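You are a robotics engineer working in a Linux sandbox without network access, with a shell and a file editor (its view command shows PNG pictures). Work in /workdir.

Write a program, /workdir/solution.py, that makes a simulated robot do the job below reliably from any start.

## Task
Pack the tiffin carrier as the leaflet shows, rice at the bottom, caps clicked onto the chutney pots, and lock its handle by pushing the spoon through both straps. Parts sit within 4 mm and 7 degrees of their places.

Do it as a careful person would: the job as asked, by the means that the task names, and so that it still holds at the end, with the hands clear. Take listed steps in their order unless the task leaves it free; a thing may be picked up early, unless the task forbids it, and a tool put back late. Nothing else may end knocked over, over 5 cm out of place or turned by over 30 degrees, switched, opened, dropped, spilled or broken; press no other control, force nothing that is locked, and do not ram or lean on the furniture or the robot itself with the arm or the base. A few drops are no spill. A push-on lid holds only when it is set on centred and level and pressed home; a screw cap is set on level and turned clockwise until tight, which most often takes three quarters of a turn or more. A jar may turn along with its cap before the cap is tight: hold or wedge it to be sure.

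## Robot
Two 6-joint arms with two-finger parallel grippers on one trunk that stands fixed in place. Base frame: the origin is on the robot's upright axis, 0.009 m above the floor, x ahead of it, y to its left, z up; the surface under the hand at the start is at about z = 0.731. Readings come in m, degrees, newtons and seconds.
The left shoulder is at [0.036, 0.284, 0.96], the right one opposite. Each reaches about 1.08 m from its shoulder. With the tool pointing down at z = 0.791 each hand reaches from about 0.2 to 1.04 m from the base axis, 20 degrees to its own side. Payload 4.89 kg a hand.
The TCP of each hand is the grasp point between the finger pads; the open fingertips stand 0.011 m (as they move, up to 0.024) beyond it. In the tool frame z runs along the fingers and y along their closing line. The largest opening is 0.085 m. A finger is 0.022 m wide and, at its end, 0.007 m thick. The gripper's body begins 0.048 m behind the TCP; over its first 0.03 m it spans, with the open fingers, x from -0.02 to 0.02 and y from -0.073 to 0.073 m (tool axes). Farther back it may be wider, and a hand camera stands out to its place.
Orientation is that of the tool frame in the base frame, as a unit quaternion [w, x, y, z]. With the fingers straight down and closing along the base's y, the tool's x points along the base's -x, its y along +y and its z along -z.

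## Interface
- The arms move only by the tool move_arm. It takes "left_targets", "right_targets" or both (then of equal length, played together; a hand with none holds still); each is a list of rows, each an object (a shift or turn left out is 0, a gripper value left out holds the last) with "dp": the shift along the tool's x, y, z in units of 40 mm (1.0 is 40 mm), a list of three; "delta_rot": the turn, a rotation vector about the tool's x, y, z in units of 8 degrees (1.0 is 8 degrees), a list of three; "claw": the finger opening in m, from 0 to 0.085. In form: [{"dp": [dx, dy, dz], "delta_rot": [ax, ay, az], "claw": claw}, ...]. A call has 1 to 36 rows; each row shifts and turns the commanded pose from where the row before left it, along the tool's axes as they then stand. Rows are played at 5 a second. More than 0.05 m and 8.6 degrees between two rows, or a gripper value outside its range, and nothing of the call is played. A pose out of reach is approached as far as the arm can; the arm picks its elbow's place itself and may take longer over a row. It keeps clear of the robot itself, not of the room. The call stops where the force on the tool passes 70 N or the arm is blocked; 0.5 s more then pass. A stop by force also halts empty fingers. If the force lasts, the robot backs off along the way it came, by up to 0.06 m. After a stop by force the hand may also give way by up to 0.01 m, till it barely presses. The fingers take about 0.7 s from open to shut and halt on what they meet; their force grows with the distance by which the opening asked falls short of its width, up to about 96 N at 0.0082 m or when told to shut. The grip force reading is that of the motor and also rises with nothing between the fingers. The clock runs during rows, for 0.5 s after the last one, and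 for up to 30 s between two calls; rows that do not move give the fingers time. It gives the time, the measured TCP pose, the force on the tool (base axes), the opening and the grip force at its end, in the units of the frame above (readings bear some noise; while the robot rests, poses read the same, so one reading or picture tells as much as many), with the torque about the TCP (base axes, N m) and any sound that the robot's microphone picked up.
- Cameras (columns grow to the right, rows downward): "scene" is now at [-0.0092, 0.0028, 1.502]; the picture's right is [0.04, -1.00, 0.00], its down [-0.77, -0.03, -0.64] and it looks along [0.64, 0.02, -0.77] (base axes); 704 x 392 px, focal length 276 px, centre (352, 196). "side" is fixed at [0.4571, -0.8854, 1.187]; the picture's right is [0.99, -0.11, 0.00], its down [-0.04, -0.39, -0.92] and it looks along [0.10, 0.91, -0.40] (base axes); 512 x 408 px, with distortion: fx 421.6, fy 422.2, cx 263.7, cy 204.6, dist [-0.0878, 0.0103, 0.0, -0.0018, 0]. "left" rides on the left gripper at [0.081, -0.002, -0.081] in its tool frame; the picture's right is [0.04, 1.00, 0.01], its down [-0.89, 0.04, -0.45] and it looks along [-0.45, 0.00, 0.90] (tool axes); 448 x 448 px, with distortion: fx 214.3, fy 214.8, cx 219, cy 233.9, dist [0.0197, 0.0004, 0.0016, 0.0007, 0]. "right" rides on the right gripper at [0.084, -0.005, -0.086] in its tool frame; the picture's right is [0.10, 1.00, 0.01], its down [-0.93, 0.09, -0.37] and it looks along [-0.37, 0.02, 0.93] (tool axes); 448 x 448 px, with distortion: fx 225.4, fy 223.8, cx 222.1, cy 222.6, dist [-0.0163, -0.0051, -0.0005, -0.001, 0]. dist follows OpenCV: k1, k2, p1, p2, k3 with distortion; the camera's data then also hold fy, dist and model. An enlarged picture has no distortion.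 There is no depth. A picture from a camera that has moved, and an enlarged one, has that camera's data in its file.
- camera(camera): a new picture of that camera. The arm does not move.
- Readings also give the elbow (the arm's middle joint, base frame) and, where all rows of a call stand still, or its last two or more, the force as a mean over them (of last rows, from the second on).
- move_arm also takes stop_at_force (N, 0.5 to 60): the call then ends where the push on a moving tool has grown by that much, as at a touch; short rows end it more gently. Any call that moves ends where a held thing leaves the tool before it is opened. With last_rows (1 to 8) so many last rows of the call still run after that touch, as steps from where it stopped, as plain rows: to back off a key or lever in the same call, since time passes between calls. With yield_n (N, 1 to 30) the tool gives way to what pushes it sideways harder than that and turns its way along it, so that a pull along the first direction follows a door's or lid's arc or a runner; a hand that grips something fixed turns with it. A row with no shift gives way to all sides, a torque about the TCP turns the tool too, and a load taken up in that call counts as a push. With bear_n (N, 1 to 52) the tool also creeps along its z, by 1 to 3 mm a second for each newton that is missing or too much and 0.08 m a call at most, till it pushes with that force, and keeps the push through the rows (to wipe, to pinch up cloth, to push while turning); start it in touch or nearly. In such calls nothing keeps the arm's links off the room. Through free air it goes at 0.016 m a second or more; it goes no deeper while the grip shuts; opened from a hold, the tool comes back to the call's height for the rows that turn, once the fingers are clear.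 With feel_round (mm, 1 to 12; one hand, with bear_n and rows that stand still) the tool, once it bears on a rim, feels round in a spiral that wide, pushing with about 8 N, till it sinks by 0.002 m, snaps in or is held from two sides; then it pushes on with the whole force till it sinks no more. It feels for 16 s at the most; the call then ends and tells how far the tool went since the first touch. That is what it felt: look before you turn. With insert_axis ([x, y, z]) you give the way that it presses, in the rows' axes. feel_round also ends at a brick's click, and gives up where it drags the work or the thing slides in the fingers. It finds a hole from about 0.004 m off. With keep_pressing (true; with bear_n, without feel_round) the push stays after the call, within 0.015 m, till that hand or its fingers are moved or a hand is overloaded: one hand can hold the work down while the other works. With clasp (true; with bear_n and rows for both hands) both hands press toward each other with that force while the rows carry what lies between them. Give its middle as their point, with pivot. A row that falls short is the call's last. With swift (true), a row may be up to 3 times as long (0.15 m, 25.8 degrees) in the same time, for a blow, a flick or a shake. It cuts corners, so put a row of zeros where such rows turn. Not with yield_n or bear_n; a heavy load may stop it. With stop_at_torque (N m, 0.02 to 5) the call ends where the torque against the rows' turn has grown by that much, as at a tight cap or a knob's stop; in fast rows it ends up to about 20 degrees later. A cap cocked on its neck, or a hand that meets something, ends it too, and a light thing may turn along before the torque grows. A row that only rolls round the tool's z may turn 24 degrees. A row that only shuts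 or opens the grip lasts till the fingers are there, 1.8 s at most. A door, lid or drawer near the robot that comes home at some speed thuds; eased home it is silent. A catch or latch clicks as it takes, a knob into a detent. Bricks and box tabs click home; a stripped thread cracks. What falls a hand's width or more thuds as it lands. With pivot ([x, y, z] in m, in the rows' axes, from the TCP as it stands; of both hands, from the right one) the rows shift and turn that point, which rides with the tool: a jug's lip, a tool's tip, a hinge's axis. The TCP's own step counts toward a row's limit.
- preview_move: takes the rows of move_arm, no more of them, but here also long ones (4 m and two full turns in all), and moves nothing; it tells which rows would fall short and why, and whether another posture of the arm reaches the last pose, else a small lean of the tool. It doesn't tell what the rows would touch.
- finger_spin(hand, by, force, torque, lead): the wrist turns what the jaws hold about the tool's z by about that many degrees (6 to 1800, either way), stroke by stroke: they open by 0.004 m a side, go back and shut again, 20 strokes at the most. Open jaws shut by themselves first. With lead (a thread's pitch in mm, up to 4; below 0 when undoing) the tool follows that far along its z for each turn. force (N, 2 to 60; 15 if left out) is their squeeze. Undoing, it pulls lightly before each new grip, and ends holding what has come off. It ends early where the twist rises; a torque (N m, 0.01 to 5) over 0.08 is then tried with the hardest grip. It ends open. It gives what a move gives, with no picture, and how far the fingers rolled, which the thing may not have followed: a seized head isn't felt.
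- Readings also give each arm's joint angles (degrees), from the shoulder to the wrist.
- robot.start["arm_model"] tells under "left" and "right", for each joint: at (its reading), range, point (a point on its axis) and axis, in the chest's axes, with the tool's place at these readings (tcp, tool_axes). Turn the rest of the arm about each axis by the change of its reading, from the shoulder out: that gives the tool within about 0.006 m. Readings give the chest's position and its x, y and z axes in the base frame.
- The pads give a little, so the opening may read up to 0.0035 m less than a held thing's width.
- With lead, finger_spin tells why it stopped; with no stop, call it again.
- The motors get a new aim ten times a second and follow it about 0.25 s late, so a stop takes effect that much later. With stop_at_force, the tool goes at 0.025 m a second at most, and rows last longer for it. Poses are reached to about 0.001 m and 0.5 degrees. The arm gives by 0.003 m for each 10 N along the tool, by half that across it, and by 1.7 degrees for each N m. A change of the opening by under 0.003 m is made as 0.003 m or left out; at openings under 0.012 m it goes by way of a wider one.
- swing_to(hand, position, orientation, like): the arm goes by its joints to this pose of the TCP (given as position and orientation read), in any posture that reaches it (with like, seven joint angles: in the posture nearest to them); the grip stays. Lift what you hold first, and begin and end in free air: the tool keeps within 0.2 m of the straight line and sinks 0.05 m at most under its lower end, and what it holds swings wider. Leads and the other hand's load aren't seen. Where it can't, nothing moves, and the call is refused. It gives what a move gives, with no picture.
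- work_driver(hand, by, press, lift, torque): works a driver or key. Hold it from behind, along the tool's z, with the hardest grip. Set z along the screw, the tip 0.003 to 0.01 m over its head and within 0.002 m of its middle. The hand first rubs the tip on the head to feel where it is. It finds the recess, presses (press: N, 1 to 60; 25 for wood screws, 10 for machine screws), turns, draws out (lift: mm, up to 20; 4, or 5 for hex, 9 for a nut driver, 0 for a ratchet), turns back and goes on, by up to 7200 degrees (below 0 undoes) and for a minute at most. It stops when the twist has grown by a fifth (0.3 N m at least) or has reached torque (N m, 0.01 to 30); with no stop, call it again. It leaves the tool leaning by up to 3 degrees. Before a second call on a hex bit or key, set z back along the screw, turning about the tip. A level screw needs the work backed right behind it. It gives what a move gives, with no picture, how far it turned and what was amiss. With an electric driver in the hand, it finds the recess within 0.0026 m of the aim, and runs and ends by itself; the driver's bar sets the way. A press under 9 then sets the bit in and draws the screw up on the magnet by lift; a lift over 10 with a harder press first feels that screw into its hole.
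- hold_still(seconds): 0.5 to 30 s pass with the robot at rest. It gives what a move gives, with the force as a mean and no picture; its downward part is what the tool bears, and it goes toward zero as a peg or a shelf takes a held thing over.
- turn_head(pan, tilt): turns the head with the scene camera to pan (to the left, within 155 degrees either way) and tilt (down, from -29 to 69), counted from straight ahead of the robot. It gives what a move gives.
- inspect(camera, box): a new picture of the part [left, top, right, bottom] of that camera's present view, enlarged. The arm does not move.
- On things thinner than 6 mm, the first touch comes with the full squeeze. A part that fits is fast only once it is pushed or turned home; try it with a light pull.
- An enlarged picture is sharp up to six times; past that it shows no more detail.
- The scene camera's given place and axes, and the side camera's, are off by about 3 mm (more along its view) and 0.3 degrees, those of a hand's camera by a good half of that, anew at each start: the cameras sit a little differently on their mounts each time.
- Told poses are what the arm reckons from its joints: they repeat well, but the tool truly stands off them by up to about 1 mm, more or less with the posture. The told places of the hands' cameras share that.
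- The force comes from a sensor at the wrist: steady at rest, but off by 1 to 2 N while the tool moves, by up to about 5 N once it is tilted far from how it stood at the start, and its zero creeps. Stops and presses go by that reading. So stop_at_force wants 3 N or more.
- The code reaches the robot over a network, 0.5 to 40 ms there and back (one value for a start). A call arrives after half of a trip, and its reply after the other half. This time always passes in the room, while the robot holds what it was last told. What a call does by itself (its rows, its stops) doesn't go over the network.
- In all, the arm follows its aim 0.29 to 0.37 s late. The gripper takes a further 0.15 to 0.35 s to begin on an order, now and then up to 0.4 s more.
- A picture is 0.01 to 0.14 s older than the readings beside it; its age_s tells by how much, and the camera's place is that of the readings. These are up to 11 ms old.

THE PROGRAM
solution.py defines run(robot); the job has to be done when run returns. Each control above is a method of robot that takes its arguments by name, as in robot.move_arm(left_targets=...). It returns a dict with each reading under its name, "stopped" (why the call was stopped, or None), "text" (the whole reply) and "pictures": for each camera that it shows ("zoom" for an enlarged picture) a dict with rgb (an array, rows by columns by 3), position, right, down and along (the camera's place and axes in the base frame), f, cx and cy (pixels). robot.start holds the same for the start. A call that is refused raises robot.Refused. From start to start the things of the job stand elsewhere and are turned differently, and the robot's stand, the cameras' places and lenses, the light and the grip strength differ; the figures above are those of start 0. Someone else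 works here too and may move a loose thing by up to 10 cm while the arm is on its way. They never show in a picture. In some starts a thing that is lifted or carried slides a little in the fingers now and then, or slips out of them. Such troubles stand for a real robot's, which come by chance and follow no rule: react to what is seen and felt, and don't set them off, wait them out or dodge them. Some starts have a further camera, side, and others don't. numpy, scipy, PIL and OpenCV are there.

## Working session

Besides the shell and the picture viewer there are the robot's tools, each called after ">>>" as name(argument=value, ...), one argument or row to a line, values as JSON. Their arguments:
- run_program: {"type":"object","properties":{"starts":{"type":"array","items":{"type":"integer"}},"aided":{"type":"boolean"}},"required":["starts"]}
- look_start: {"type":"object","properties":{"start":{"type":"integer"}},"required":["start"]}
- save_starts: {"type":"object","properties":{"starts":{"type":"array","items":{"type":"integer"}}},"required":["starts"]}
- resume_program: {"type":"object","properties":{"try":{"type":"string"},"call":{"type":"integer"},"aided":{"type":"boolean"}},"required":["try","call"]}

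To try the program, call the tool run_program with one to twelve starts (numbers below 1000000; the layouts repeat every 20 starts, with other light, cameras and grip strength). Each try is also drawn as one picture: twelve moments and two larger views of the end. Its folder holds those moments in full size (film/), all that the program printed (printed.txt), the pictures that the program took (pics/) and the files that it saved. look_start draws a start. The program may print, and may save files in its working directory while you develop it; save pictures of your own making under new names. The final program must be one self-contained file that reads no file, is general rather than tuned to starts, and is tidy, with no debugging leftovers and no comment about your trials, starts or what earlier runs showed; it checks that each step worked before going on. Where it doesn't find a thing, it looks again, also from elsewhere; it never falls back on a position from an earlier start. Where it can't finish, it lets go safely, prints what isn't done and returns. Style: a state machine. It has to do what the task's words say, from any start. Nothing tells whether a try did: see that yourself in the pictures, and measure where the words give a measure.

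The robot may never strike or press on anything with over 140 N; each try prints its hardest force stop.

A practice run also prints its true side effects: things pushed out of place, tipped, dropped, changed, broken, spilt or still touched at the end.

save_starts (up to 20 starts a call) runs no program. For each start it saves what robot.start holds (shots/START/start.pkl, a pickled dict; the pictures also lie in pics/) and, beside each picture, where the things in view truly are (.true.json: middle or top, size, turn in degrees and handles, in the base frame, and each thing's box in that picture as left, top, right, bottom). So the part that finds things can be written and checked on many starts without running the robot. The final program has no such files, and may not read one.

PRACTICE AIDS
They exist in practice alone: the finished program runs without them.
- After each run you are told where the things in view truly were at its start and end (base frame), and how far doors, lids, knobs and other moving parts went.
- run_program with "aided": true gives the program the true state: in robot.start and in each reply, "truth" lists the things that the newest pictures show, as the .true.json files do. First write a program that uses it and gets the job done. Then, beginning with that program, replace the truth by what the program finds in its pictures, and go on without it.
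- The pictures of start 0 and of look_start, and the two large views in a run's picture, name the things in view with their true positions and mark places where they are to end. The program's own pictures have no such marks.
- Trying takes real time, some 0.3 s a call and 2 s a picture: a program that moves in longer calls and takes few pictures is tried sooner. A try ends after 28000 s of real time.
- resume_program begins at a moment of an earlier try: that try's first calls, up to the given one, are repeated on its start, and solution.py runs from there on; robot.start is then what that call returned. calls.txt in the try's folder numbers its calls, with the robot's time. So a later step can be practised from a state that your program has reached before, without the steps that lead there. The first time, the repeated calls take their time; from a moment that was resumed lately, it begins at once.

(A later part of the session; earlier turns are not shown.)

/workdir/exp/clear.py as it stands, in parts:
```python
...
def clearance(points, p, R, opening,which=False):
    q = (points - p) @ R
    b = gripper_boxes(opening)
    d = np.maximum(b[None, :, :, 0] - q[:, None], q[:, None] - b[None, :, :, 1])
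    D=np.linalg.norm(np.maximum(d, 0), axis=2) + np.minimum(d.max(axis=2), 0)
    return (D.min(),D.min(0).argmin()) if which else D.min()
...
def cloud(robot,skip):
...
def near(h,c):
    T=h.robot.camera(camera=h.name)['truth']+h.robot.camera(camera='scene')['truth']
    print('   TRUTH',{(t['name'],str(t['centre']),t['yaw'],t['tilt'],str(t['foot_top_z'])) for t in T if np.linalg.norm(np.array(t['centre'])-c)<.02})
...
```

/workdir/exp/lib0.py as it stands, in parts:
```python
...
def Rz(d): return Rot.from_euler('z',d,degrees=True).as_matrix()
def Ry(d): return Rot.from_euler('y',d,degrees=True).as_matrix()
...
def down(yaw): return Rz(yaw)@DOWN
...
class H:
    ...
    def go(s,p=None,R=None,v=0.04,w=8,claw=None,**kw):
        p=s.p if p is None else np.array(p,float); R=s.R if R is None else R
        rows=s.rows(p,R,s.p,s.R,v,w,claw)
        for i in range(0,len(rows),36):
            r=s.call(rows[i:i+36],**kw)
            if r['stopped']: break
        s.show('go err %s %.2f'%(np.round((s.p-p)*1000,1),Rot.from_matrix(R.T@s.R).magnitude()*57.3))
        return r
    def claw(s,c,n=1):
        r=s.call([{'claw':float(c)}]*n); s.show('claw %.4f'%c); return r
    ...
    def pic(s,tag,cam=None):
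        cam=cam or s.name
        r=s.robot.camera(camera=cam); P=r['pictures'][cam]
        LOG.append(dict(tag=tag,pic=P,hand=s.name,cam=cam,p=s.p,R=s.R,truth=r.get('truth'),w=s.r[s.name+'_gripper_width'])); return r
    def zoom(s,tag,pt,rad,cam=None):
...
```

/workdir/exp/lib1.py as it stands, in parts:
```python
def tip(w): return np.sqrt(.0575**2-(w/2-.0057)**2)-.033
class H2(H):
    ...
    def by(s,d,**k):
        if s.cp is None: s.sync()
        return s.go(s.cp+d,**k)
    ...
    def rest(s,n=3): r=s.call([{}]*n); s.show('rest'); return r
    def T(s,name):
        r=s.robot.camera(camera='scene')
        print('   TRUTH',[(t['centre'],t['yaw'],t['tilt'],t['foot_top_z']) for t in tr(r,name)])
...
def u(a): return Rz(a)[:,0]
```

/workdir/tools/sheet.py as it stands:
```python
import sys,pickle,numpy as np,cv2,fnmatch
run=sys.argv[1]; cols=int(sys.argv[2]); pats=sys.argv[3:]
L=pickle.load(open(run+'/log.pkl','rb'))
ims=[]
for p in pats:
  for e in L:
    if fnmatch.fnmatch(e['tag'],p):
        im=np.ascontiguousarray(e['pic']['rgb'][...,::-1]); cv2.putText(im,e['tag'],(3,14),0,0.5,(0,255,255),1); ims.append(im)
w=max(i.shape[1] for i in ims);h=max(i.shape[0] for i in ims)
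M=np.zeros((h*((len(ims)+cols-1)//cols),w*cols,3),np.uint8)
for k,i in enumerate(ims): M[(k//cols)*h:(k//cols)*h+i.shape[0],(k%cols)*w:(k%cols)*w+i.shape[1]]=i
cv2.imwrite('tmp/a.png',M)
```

View /workdir/tmp/a.png

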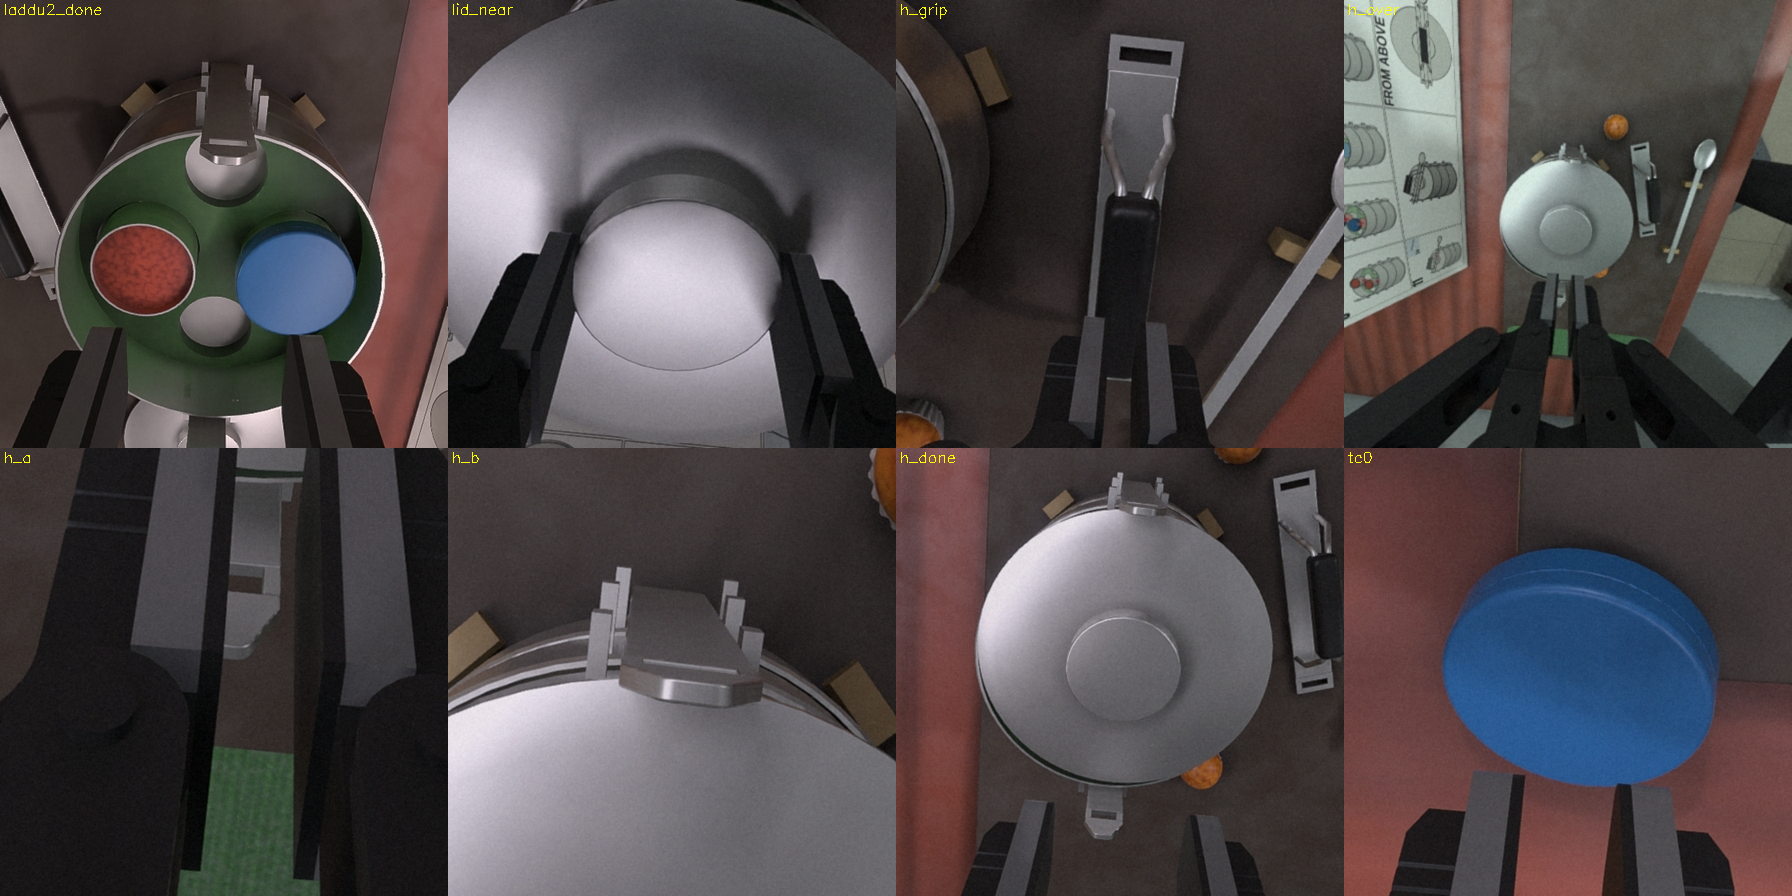

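```bash
cd /workdir; tail -1 runs/010_start0/calls.txt; grep yaw runs/010_start0/printed.txt
cat > exp/e7.py <<'EOF'
FY=93
def main(robot,L,R):
    h=R
    h.go([.695,.032,.99],down(FY-90),claw=.058); h.z(.888+tip(.046),v=.004,stop_at_force=4); h.claw(.049); h.claw(.043); h.by([0,0,.012]); near(h,np.array([.695,.031,.897]))
    h.by([.002,.004,0]);h.by([0,0,-.02],v=.001,stop_at_force=6); h.claw(.056); h.z(1.0); near(h,np.array([.695,.031,.887]))
    print('---- handle')
    c=np.array([.579,.012,.742+.048])+Rz(112)@[-.0002,-.0005,0]; Rr=down(112+180)@Ry(45); d=tip(.016)-.009
    Rr=down(-68)@Ry(45)
    p=c-Rr[:,2]*d; print('clear',clearance(cloud(robot,c),p,Rr,.028))
    h.go(p+[0,0,.2],Rr,claw=.028); h.z(p[2]+.05); h.zoom('h_pre',c-[0,0,.04],.09)
    h.go(p,v=.005,stop_at_force=4); h.claw(.018); h.claw(.008); near(h,c-[0,0,.02]); h.zoom('h_grip',c-[0,0,.04],.09)
    f=np.array([.6962,.033,0]); R2=down(FY-180)@Ry(45); q=f+[0,0,.935+.048]-R2[:,2]*d
    h.z(q[2]); h.go(q,R2); h.pic('h_over'); h.zoom('h_overz',f+[0,0,.935],.09); near(h,f+[0,0,.963])
    h.by([0,0,-.017]); h.zoom('h_a',f+[0,0,.92]+u(FY)*.0676,.02)
    L.go([.56,.17,1.0],down(-40)@Ry(-15)); L.zoom('h_L',f+[0,0,.92],.09)
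    h.by([0,0,-.03],v=.001,stop_at_force=5); h.rest(); near(h,f+[0,0,.925])
    h.claw(.03); h.z(1.03); near(h,f+[0,0,.925]); h.zoom('h_done',f+[0,0,.9],.09); near(h,f+[0,0,.829])
    L.go([.55,.35,1.0],down(0))
    print('---- spoon')
    c=np.array([.511,.021,.755])-u(92.2)*.078
    h.go([c[0],c[1],1.0],down(0),claw=.04); h.go(R=down(92.2)); h.z(.83); h.zoom('s_pre',c+u(92)*.07,.11)
    h.z(.749+tip(.029),v=.005,stop_at_force=4); h.claw(.031); h.claw(.023); near(h,np.array([.511,.021,.755])); h.pic('s_grip')
    h.by([0,0,.02],v=.005); near(h,np.array([.511,.021,.775])); h.rest(10); near(h,np.array([.511,.021,.775]))
    z=.749+tip(.029)+.9-.7555
    h.z(z); t=f-u(FY)*(.08+.177); h.go([t[0],t[1],z],down(FY),v=.02); h.pic('s_over'); h.zoom('s_tip',f-u(FY)*.075+[0,0,.9],.02); h.T('spoon')
    L.go([.60,-.03,1.0],down(-30)@Ry(-10)); L.zoom('s_L',f-u(FY)*.075+[0,0,.9],.02)
    h.zoom('s_scene',f-u(FY)*.075+[0,0,.9],.02,cam='scene')
EOF
cat exp/lib0.py exp/lib1.py exp/clear.py exp/e7.py > solution.py
```

```text
379 479.4 s inspect
yaw (np.float64(0.00037180693106482086), 10)
yaw (0.012, 0)
yaw (0.012, 0)
```

>>> resume_program(
  try="runs/010_start0",
  call=379,
  aided=true,
)

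```text
start 0: the program ran to its end; ended at 559 s after 72 calls; force stops 0; side effects: tf spoon is still touched; picture: runs/011_start0/film.png
truly, at the start (base frame, m): lemon rice tin middle [0.543, 0.198, 0.765], turned 90.0 degrees; quartered tiffin tin middle [0.547, -0.185, 0.765], turned 28.0 degrees; green lined tiffin tin middle [0.72, 0.209, 0.765], turned 128.0 degrees; small idli middle [0.508, -0.338, 0.753], turned -135.0 degrees; small idli middle [0.495, 0.426, 0.742], turned -145.0 degrees; small idli middle [0.628, 0.367, 0.753], turned -174.0 degrees; small idli middle [0.798, 0.386, 0.742], turned 47.0 degrees; chutney pot middle [0.68, 0.393, 0.756], turned 78.0 degrees; laddu middle [0.62, 0.148, 0.758], turned 24.0 degrees; chutney pot middle [0.681, -0.281, 0.756], turned -163.0 degrees; laddu middle [0.646, -0.071, 0.758], turned -7.0 degrees; tiffin lid middle [0.711, -0.173, 0.751], turned -32.0 degrees; tiffin carrier handle middle [0.578, 0.012, 0.77], turned -68.0 degrees; long locking spoon middle [0.511, 0.021, 0.755], turned -88.0 degrees; blue pot cap middle [0.616, -0.292, 0.748], turned 21.0 degrees; blue pot cap middle [0.802, -0.325, 0.744], turned -16.0 degrees
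truly, at the end (base frame, m): lemon rice tin middle [0.696, 0.033, 0.769], turned 93.0 degrees; quartered tiffin tin middle [0.697, 0.034, 0.812], turned 93.0 degrees; green lined tiffin tin middle [0.697, 0.036, 0.855], turned 93.0 degrees; chutney pot middle [0.665, 0.033, 0.849], turned 79.0 degrees; laddu middle [0.62, 0.148, 0.758], turned 24.0 degrees; laddu middle [0.646, -0.071, 0.758], turned -7.0 degrees; tiffin lid middle [0.698, 0.036, 0.883], turned -28.0 degrees; tiffin carrier handle middle [0.579, 0.012, 0.77], turned -68.0 degrees; long locking spoon middle [0.705, -0.146, 0.898], turned -87.0 degrees; blue pot cap middle [0.728, 0.036, 0.862], turned 21.0 degrees; blue pot cap middle [0.802, -0.325, 0.744], turned -16.0 degrees; tiffin carrier frame middle [0.696, 0.033, 0.829], turned -87.0 degrees; brown work board middle [0.63, 0.029, 0.743], turned -88.0 degrees; tiffin carrier leaflet middle [0.954, -0.006, 0.864], turned -88.0 degrees
. ] 0.11 p=[0.5602, 0.1697, 1.0] F=[0.2, -0.6, 0.0] T=[0.05, 0.02, 0.03] w=0.0348 g=0.0 
[523.8] r go  err [0.2 0.4 0.2] 0.21 p=[0.697, 0.0225, 0.9471] F=[-1.9, -0.9, 0.7] T=[0.13, -0.21, -0.1] w=0.0084 g=0.1 
[525.0] r rest p=[0.697, 0.0225, 0.9471] F=[-1.9, -0.9, 0.7] T=[0.15, -0.21, -0.11] w=0.0084 g=0.2 
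   TRUTH set()
[526.3] r claw 0.0300 p=[0.697, 0.0225, 0.9471] F=[-2.1, -1.0, 0.8] T=[0.13, -0.23, -0.13] w=0.0304 g=0.8 
[527.9] r go  err [-0.7  0.6  0. ] 0.21 p=[0.6961, 0.0227, 1.03] F=[-2.1, -0.6, 0.3] T=[0.15, -0.22, -0.16] w=0.0304 g=0.2 
   TRUTH set()
   TRUTH {('quartered tiffin tin', '[0.697, 0.034, 0.812]', 93.0, 0, '[0.789, 0.835]'), ('tiffin carrier frame', '[0.696, 0.033, 0.829]', -87.0, 0, '[0.742, 0.915]')}
[530.3] l go  err [ 0.  -0.1  0.2] 0.34 p=[0.55, 0.3499, 1.0002] F=[0.3, -0.1, 0.3] T=[-0.02, 0.03, 0.0] w=0.0348 g=0.0 
---- spoon
[533.7] r go  err [-0.4  0.6 -0.2] 0.34 p=[0.5136, -0.0563, 0.9998] F=[0.5, -0.4, 1.0] T=[0.07, 0.09, -0.03] w=0.0403 g=0.1 
[537.1] r go  err [-0.5  0.6 -0.4] 0.33 p=[0.5135, -0.0563, 0.9996] F=[0.5, 0.2, 0.5] T=[-0.02, 0.1, -0.01] w=0.0403 g=0.0 
[539.2] r go  err [ 0.7  0.2 -0.4] 0.33 p=[0.5147, -0.0567, 0.8296] F=[0.1, -0.2, 0.9] T=[0.06, 0.01, -0.02] w=0.0403 g=0.1 
[542.6] r go  err [ 0.9  0.7 -0.9] 0.33 p=[0.5149, -0.0562, 0.7719] F=[0.2, -0.5, 0.6] T=[0.09, 0.05, 0.0] w=0.0403 g=0.0 
[543.9] r claw 0.0310 p=[0.5149, -0.0562, 0.7719] F=[0.2, -0.6, 1.0] T=[0.1, 0.04, 0.01] w=0.0316 g=0.2 
[545.1] r claw 0.0230 p=[0.5149, -0.0562, 0.772] F=[0.3, -0.5, 0.7] T=[0.08, 0.05, 0.01] w=0.0275 g=33.9 
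   TRUTH {('long locking spoon', '[0.511, 0.021, 0.755]', -87.0, 0, '[0.752, 0.758]')}
[547.2] r go  err [ 0.7  0.4 -0.5] 0.33 p=[0.5147, -0.0565, 0.7923] F=[-0.1, -0.5, 0.8] T=[0.04, 0.01, -0.02] w=0.0275 g=33.9 
   TRUTH {('long locking spoon', '[0.511, 0.021, 0.775]', -87.0, 0, '[0.772, 0.778]')}
[549.9] r rest p=[0.5147, -0.0565, 0.7922] F=[0.0, -0.3, 0.8] T=[0.02, 0.03, -0.02] w=0.0275 g=33.7 
   TRUTH {('long locking spoon', '[0.511, 0.021, 0.775]', -87.0, 0, '[0.772, 0.778]')}
[551.8] r go  err [ 0.2  0.3 -0.2] 0.33 p=[0.5142, -0.0566, 0.9171] F=[0.3, -0.4, 0.3] T=[0.03, 0.06, -0.02] w=0.0275 g=33.7 
[555.4] r go  err [-0.3  0.6  0.7] 0.72 p=[0.7094, -0.223, 0.918] F=[-0.2, -0.5, -0.1] T=[0.06, 0.0, 0.0] w=0.0275 g=33.3 
   TRUTH [([0.705, -0.146, 0.898], -87.0, 4, [0.89, 0.906])]
[558.5] l go  err [ 0.2 -0.3  0.3] 0.22 p=[0.6002, -0.0303, 1.0003] F=[0.8, 0.1, 0.0] T=[-0.05, 0.12, 0.0] w=0.0348 g=0.1
```

```bash
cd /workdir; grep -E -- "----|TRUTH|stopped|reach|heard|clear" runs/011_start0/printed.txt | sed -E 's/ T=\[[^]]*\]//' | cut -c1-230 | head -14;  python3 tools/sheet.py runs/011_start0 4 h_grip h_a h_L s_grip s_over s_tip s_L h_done
```

```text
   TRUTH {('tiffin lid', '[0.695, 0.031, 0.897]', -28.0, 3, '[0.884, 0.909]')}
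[496.9] r go  err [ 0.2 -0.   9.6] 0.34 p=[0.6972, 0.036, 0.9114] F=[0.4, -0.9, 1.3] w=0.0473 g=36.7 ["stopped in row 16 (right hand): the force on the tool changed by as much as was asked; the commanded pose now lies on the row's
   TRUTH {('tiffin lid', '[0.698, 0.036, 0.883]', -28.0, 0, '[0.874, 0.892]')}
---- handle
clear -0.0030214415258741495
[506.7] r go  err [ 0.3 -1.2 32.5] 0.53 p=[0.5839, 0.0007, 0.8334] F=[-3.7, -1.5, 1.4] w=0.0281 g=0.1 ["stopped in row 6 (right hand): the force on the tool changed by as much as was asked; the commanded pose now lies on the row's
   TRUTH {('tiffin carrier handle', '[0.579, 0.012, 0.77]', -68.0, 0, '[0.742, 0.797]')}
   TRUTH set()
   TRUTH set()
   TRUTH set()
   TRUTH {('quartered tiffin tin', '[0.697, 0.034, 0.812]', 93.0, 0, '[0.789, 0.835]'), ('tiffin carrier frame', '[0.696, 0.033, 0.829]', -87.0, 0, '[0.742, 0.915]')}
---- spoon
   TRUTH {('long locking spoon', '[0.511, 0.021, 0.755]', -87.0, 0, '[0.752, 0.758]')}
   TRUTH {('long locking spoon', '[0.511, 0.021, 0.775]', -87.0, 0, '[0.772, 0.778]')}
```

View /workdir/tmp/a.png

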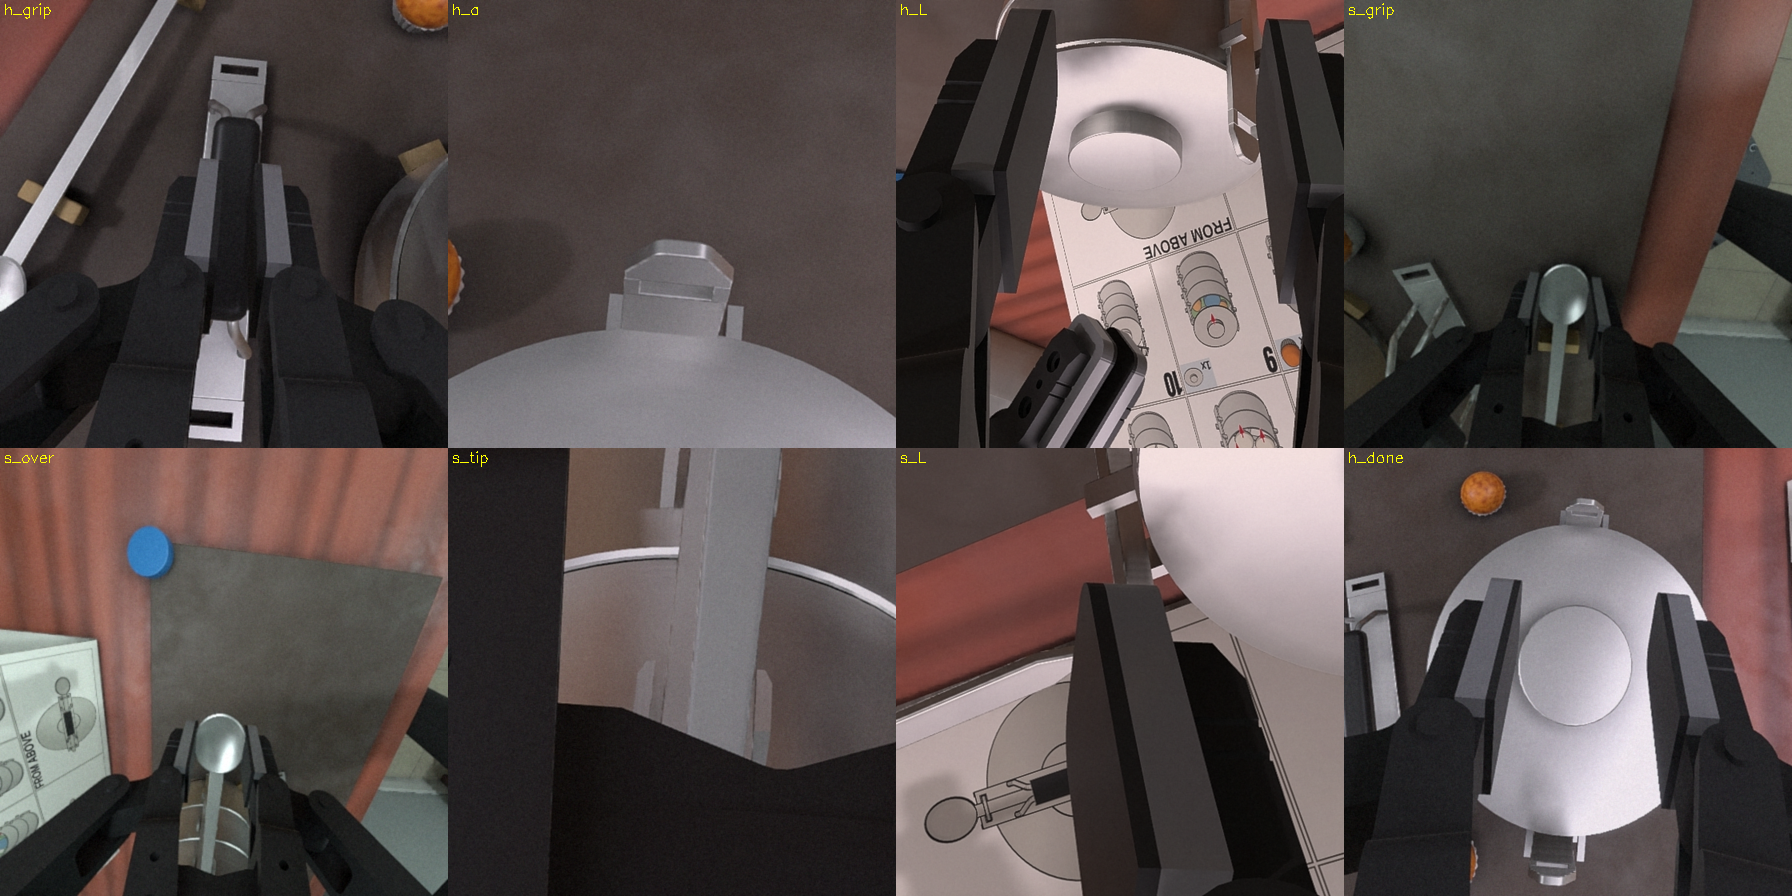

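```bash
cd /workdir && ls -la . tools exp src runs shots tmp | head -150
```

```text
.:
total 56
drwxr-xr-x 10 agent agent  4096 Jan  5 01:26 .
drwxr-xr-x 22 root  root   4096 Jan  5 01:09 ..
drwxr-xr-x  2 agent agent  4096 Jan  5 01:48 exp
drwxr-xr-x  2 agent agent  4096 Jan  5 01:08 pics
drwxr-xr-x 12 agent agent  4096 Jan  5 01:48 runs
drwxr-xr-x 12 agent agent  4096 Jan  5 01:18 shots
-rw-r--r--  1 agent agent 11398 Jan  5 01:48 solution.py
drwxr-xr-x  2 agent agent  4096 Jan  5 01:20 src
drwxr-xr-x  3 agent agent  4096 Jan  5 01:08 start0
drwxr-xr-x  2 agent agent  4096 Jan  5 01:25 tmp
drwxr-xr-x  2 agent agent  4096 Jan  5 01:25 tools

exp:
total 52
drwxr-xr-x  2 agent agent 4096 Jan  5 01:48 .
drwxr-xr-x 10 agent agent 4096 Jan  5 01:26 ..
-rw-r--r--  1 agent agent 3796 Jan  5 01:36 clear.py
-rw-r--r--  1 agent agent 1771 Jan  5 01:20 e1.py
-rw-r--r--  1 agent agent 1630 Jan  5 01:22 e2.py
-rw-r--r--  1 agent agent 1152 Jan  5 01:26 e3.py
-rw-r--r--  1 agent agent 1054 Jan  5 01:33 e4.py
-rw-r--r--  1 agent agent 1784 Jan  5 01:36 e5.py
-rw-r--r--  1 agent agent 1790 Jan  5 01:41 e6.py
-rw-r--r--  1 agent agent 2028 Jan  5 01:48 e7.py
-rw-r--r--  1 agent agent 4223 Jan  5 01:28 lib0.py
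-rw-r--r--  1 agent agent 1351 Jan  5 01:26 lib1.py

runs:
total 48
drwxr-xr-x 12 agent agent 4096 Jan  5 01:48 .
drwxr-xr-x 10 agent agent 4096 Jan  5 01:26 ..
drwxr-xr-x  4 agent agent 4096 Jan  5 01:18 002_start0
drwxr-xr-x  4 agent agent 4096 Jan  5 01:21 003_start0
drwxr-xr-x  4 agent agent 4096 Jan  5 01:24 004_start0
drwxr-xr-x  4 agent agent 4096 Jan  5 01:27 005_start0
drwxr-xr-x  4 agent agent 4096 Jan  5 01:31 006_start0
drwxr-xr-x  4 agent agent 4096 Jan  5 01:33 007_start0
drwxr-xr-x  4 agent agent 4096 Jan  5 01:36 008_start0
drwxr-xr-x  4 agent agent 4096 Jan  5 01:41 009_start0
drwxr-xr-x  4 agent agent 4096 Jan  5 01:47 010_start0
drwxr-xr-x  4 agent agent 4096 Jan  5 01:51 011_start0

shots:
total 48
drwxr-xr-x 12 agent agent 4096 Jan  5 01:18 .
drwxr-xr-x 10 agent agent 4096 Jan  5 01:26 ..
drwxr-xr-x  3 agent agent 4096 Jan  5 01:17 0
drwxr-xr-x  3 agent agent 4096 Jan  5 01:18 1
drwxr-xr-x  3 agent agent 4096 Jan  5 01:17 2
drwxr-xr-x  3 agent agent 4096 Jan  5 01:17 3
drwxr-xr-x  3 agent agent 4096 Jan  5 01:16 4
drwxr-xr-x  3 agent agent 4096 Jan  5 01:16 5
drwxr-xr-x  3 agent agent 4096 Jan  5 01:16 6
drwxr-xr-x  3 agent agent 4096 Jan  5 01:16 7
drwxr-xr-x  3 agent agent 4096 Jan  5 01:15 8
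drwxr-xr-x  3 agent agent 4096 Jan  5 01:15 9

src:
total 8
drwxr-xr-x  2 agent agent 4096 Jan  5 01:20 .
drwxr-xr-x 10 agent agent 4096 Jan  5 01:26 ..

tmp:
total 6304
drwxr-xr-x  2 agent agent    4096 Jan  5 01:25 .
drwxr-xr-x 10 agent agent    4096 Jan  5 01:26 ..
-rw-r--r--  1 agent agent 2310456 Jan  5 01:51 a.png
-rw-r--r--  1 agent agent 1024618 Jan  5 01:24 b.png
-rw-r--r--  1 agent agent    1984 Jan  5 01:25 ba.py
-rw-r--r--  1 agent agent 3089880 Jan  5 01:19 c.png
-rw-r--r--  1 agent agent     293 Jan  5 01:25 cal0.pkl
-rw-r--r--  1 agent agent     637 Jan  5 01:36 m.py

tools:
total 28
drwxr-xr-x  2 agent agent 4096 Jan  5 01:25 .
drwxr-xr-x 10 agent agent 4096 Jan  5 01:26 ..
-rw-r--r--  1 agent agent 2646 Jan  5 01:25 ef.py
-rw-r--r--  1 agent agent  333 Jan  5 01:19 mont.py
-rw-r--r--  1 agent agent  590 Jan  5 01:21 sheet.py
-rw-r--r--  1 agent agent  785 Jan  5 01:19 tab.py
-rw-r--r--  1 agent agent 3064 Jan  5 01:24 v.py
```

```bash
cd /workdir && cat tools/v.py tools/ef.py tools/sheet.py
```

```text
import pickle,numpy as np,cv2,fnmatch
from scipy.spatial.transform import Rotation as Rot
np.set_printoptions(precision=4,suppress=True,linewidth=200)
def Rz(d): return Rot.from_euler('z',d,degrees=True).as_matrix()
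class V:
    def __init__(s,e,cal=None):
        P=e['pic']; s.e=e; s.tag=e['tag']; s.rgb=P['rgb']; s.f,s.cx,s.cy=P['f'],P['cx'],P['cy']
        A=np.array([P['right'],P['down'],P['along']]).T; s.A0=Rot.from_matrix(A).as_matrix(); s.t0=np.array(P['position']); s.setcal(np.zeros(6) if cal is None else cal)
    def setcal(s,c): s.A=s.A0@Rot.from_rotvec(c[3:6]).as_matrix(); s.t=s.t0+s.A0@c[:3]; s.f=s.e['pic']['f']*(1+(c[6] if len(c)>6 else 0))*np.array([1,1+(c[7] if len(c)>7 else 0)]); s.k=c[8] if len(c)>8 else 0
    def proj(s,X):
        q=(np.asarray(X)-s.t)@s.A; n=q[...,:2]/q[...,2:]; return n*(1+s.k*(n*n).sum(-1,keepdims=True))*s.f+[s.cx-.5,s.cy-.5]
    def ray(s,uv):
        uv=np.asarray(uv,float); n=(uv-[s.cx-.5,s.cy-.5])/s.f; d=np.concatenate([n/(1+s.k*(n*n).sum(-1,keepdims=True)),np.ones(uv.shape[:-1]+(1,))],-1)@s.A.T; return d/np.linalg.norm(d,axis=-1,keepdims=True)
    def onz(s,uv,z): d=s.ray(uv); return s.t+d*((z-s.t[2])/d[...,2:])
    def rect(s,o,ex,ey,xr,yr,ppm,grid=10,gamma=1.0):
        xs=np.arange(xr[0],xr[1],1/ppm); ys=np.arange(yr[0],yr[1],1/ppm)
        X=np.array(o)+(xs[None,:,None]*np.array(ex)+ys[:,None,None]*np.array(ey))/1000
        uv=s.proj(X).astype(np.float32); im=cv2.remap(s.rgb,uv[...,0],uv[...,1],cv2.INTER_CUBIC)[...,::-1]
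        im=np.ascontiguousarray((255*(im/255.)**gamma).astype(np.uint8)); ov=im.copy()
        if grid:
            for x in range(int(np.ceil(xr[0]/grid))*grid,int(xr[1]),grid):
                u=int(round((x-xr[0])*ppm)); cv2.line(ov,(u,0),(u,im.shape[0]),(0,255,255) if x else (0,0,255),1)
            for y in range(int(np.ceil(yr[0]/grid))*grid,int(yr[1]),grid):
                u=int(round((y-yr[0])*ppm)); cv2.line(ov,(0,u),(im.shape[1],u),(0,255,255) if y else (0,0,255),1)
            im=cv2.addWeighted(im,.75,ov,.25,0)
            for x in range(int(np.ceil(xr[0]/grid))*grid,int(xr[1]),grid): cv2.putText(im,str(x),(int((x-xr[0])*ppm)-8,10),0,.32,(0,255,0),1)
            for y in range(int(np.ceil(yr[0]/grid))*grid,int(yr[1]),grid): cv2.putText(im,str(y),(0,int((y-yr[0])*ppm)+3),0,.32,(0,255,0),1)
        return im
def load(run,pat='*',cal={}):
    return [V(e,cal.get(e['cam'])) for e in pickle.load(open(run+'/log.pkl','rb')) if fnmatch.fnmatch(e['tag'],pat)]
def sheet(ims,cols,out='tmp/a.png'):
    rows=[ims[i:i+cols] for i in range(0,len(ims),cols)]
    W=max(sum(i.shape[1] for i in r) for r in rows); Hh=sum(max(i.shape[0] for i in r) for r in rows)
    M=np.zeros((Hh,W,3),np.uint8); y=0
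    for r in rows:
        x=0
        for i in r: M[y:y+i.shape[0],x:x+i.shape[1]]=i if i.ndim==3 else i[...,None]; x+=i.shape[1]
        y+=max(i.shape[0] for i in r)
    cv2.imwrite(out,M)
def tri(obs):
    A=np.zeros((3,3));b=np.zeros(3)
    for v,uv in obs:
        d=v.ray(uv); M=np.eye(3)-np.outer(d,d); A+=M; b+=M@v.t
    return np.linalg.solve(A,b)
from v import *
def sample(img,uv):
    uv=uv.astype(np.float32); return cv2.remap(img,uv[...,0],uv[...,1],cv2.INTER_LINEAR,borderMode=cv2.BORDER_REPLICATE)
def fit(views,model,x0,sig,reaches=(4,2,1,0.6,0.6),verbose=True):
    x0=np.array(x0,float); x=x0.copy(); sig=np.array(sig,float)
    for v in views: v.sm=cv2.GaussianBlur(np.sqrt(v.rgb.astype('f4')+8)*16,(0,0),0.8)
    for reach in reaches:
        Js=[];rs=[];ws=[];tot=0
        for v in views:
            P,N,pol=model(x,v.t); uv=v.proj(P); T=v.proj(P+N*1e-4)-uv; T/=np.linalg.norm(T,axis=1,keepdims=True); n=np.c_[-T[:,1],T[:,0]]
            ppm=v.f[0]/((P-v.t)@v.A)[:,2]/1000; k=max(2,int(np.ceil(reach*ppm.mean()))); o=np.arange(-k-2,k+3)
            pr=sum(sample(v.sm,uv[:,None]+n[:,None]*o[None,:,None]+T[:,None]*a) for a in(-1,0,1))/3
            g=(pr[:,2:]-pr[:,:-2])/2; m=np.linalg.norm(g,axis=2)/1.73; lum=g.mean(2); m=np.where(pol[:,None]*lum>0,0,m)
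            pk=(m[:,1:-1]>=m[:,:-2])&(m[:,1:-1]>m[:,2:]); sc=m[:,1:-1]*pk*np.exp(-.5*(o[2:-2]/k)**2); i=sc.argmax(1); ar=np.arange(len(i))
            a,b,c=m[ar,i],m[ar,i+1],m[ar,i+2]; d=o[2:-2][i]+np.clip(.5*(a-c)/(a-2*b+c-1e-9),-.5,.5)
            ins=(uv>3).all(1)&(uv<np.array(v.rgb.shape[1::-1])-4).all(1); ok=ins&(sc.max(1)>1.5); tot+=ins.sum()
            J=np.stack([((v.proj(model(x+np.eye(len(x))[j]*sig[j]*1e-3,v.t)[0])-uv)*n).sum(1)*1e3 for j in range(len(x))],1)
            Js.append((J/ppm[:,None])[ok]); rs.append((d/ppm)[ok]); ws.append(np.minimum(b,6)[ok]/6)
        J=np.vstack(Js);r=np.concatenate(rs);w0=np.concatenate(ws); dx=np.zeros(len(x))
        for s in np.geomspace(reach,max(reach/6,.15),8):
            w=w0/(1+((r-J@dx)/s)**2)**2/0.3**2; Hh=J.T@(J*w[:,None])+np.eye(len(x)); dx=np.linalg.solve(Hh,J.T@(w*r)-(x-x0)/sig)
        x=x+dx*sig; e=r-J@dx
    if verbose: print('fit',x.round(5),'inl %.2f rms %.3f'%((abs(e)<.4).sum()/tot,e[abs(e)<.4].std()))
    return x
def ring(c,r,n=90,pol=1,a0=0,a1=360):
    a=np.radians(np.linspace(a0,a1,n,endpoint=False)); e=np.c_[np.cos(a),np.sin(a),0*a]
    return np.array(c)+r*e,np.c_[-e[:,1],e[:,0],0*a],np.full(n,pol)
def seg(a,b,n=10,pol=1):
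    a=np.array(a,float);b=np.array(b,float);t=(np.arange(n)[:,None]+.5)/n
    return a+(b-a)*t,np.tile((b-a)/np.linalg.norm(b-a),(n,1)),np.full(n,pol)
def join(*ps): return tuple(np.concatenate(z) for z in zip(*ps))
def place(m,R,t): return m[0]@R.T+t,m[1]@R.T,m[2]
def draw(v,m,k=1.5):
    im=cv2.resize(np.ascontiguousarray(v.rgb[...,::-1]),None,fx=k,fy=k,interpolation=cv2.INTER_CUBIC)
    for u in (v.proj(m[0])+.5)*k-.5: cv2.circle(im,(int(round(u[0])),int(round(u[1]))),1,(0,255,0),-1)
    return im
import sys,pickle,numpy as np,cv2,fnmatch
run=sys.argv[1]; cols=int(sys.argv[2]); pats=sys.argv[3:]
L=pickle.load(open(run+'/log.pkl','rb'))
ims=[]
for p in pats:
  for e in L:
    if fnmatch.fnmatch(e['tag'],p):
        im=np.ascontiguousarray(e['pic']['rgb'][...,::-1]); cv2.putText(im,e['tag'],(3,14),0,0.5,(0,255,255),1); ims.append(im)
w=max(i.shape[1] for i in ims);h=max(i.shape[0] for i in ims)
M=np.zeros((h*((len(ims)+cols-1)//cols),w*cols,3),np.uint8)
for k,i in enumerate(ims): M[(k//cols)*h:(k//cols)*h+i.shape[0],(k%cols)*w:(k%cols)*w+i.shape[1]]=i
cv2.imwrite('tmp/a.png',M)
```

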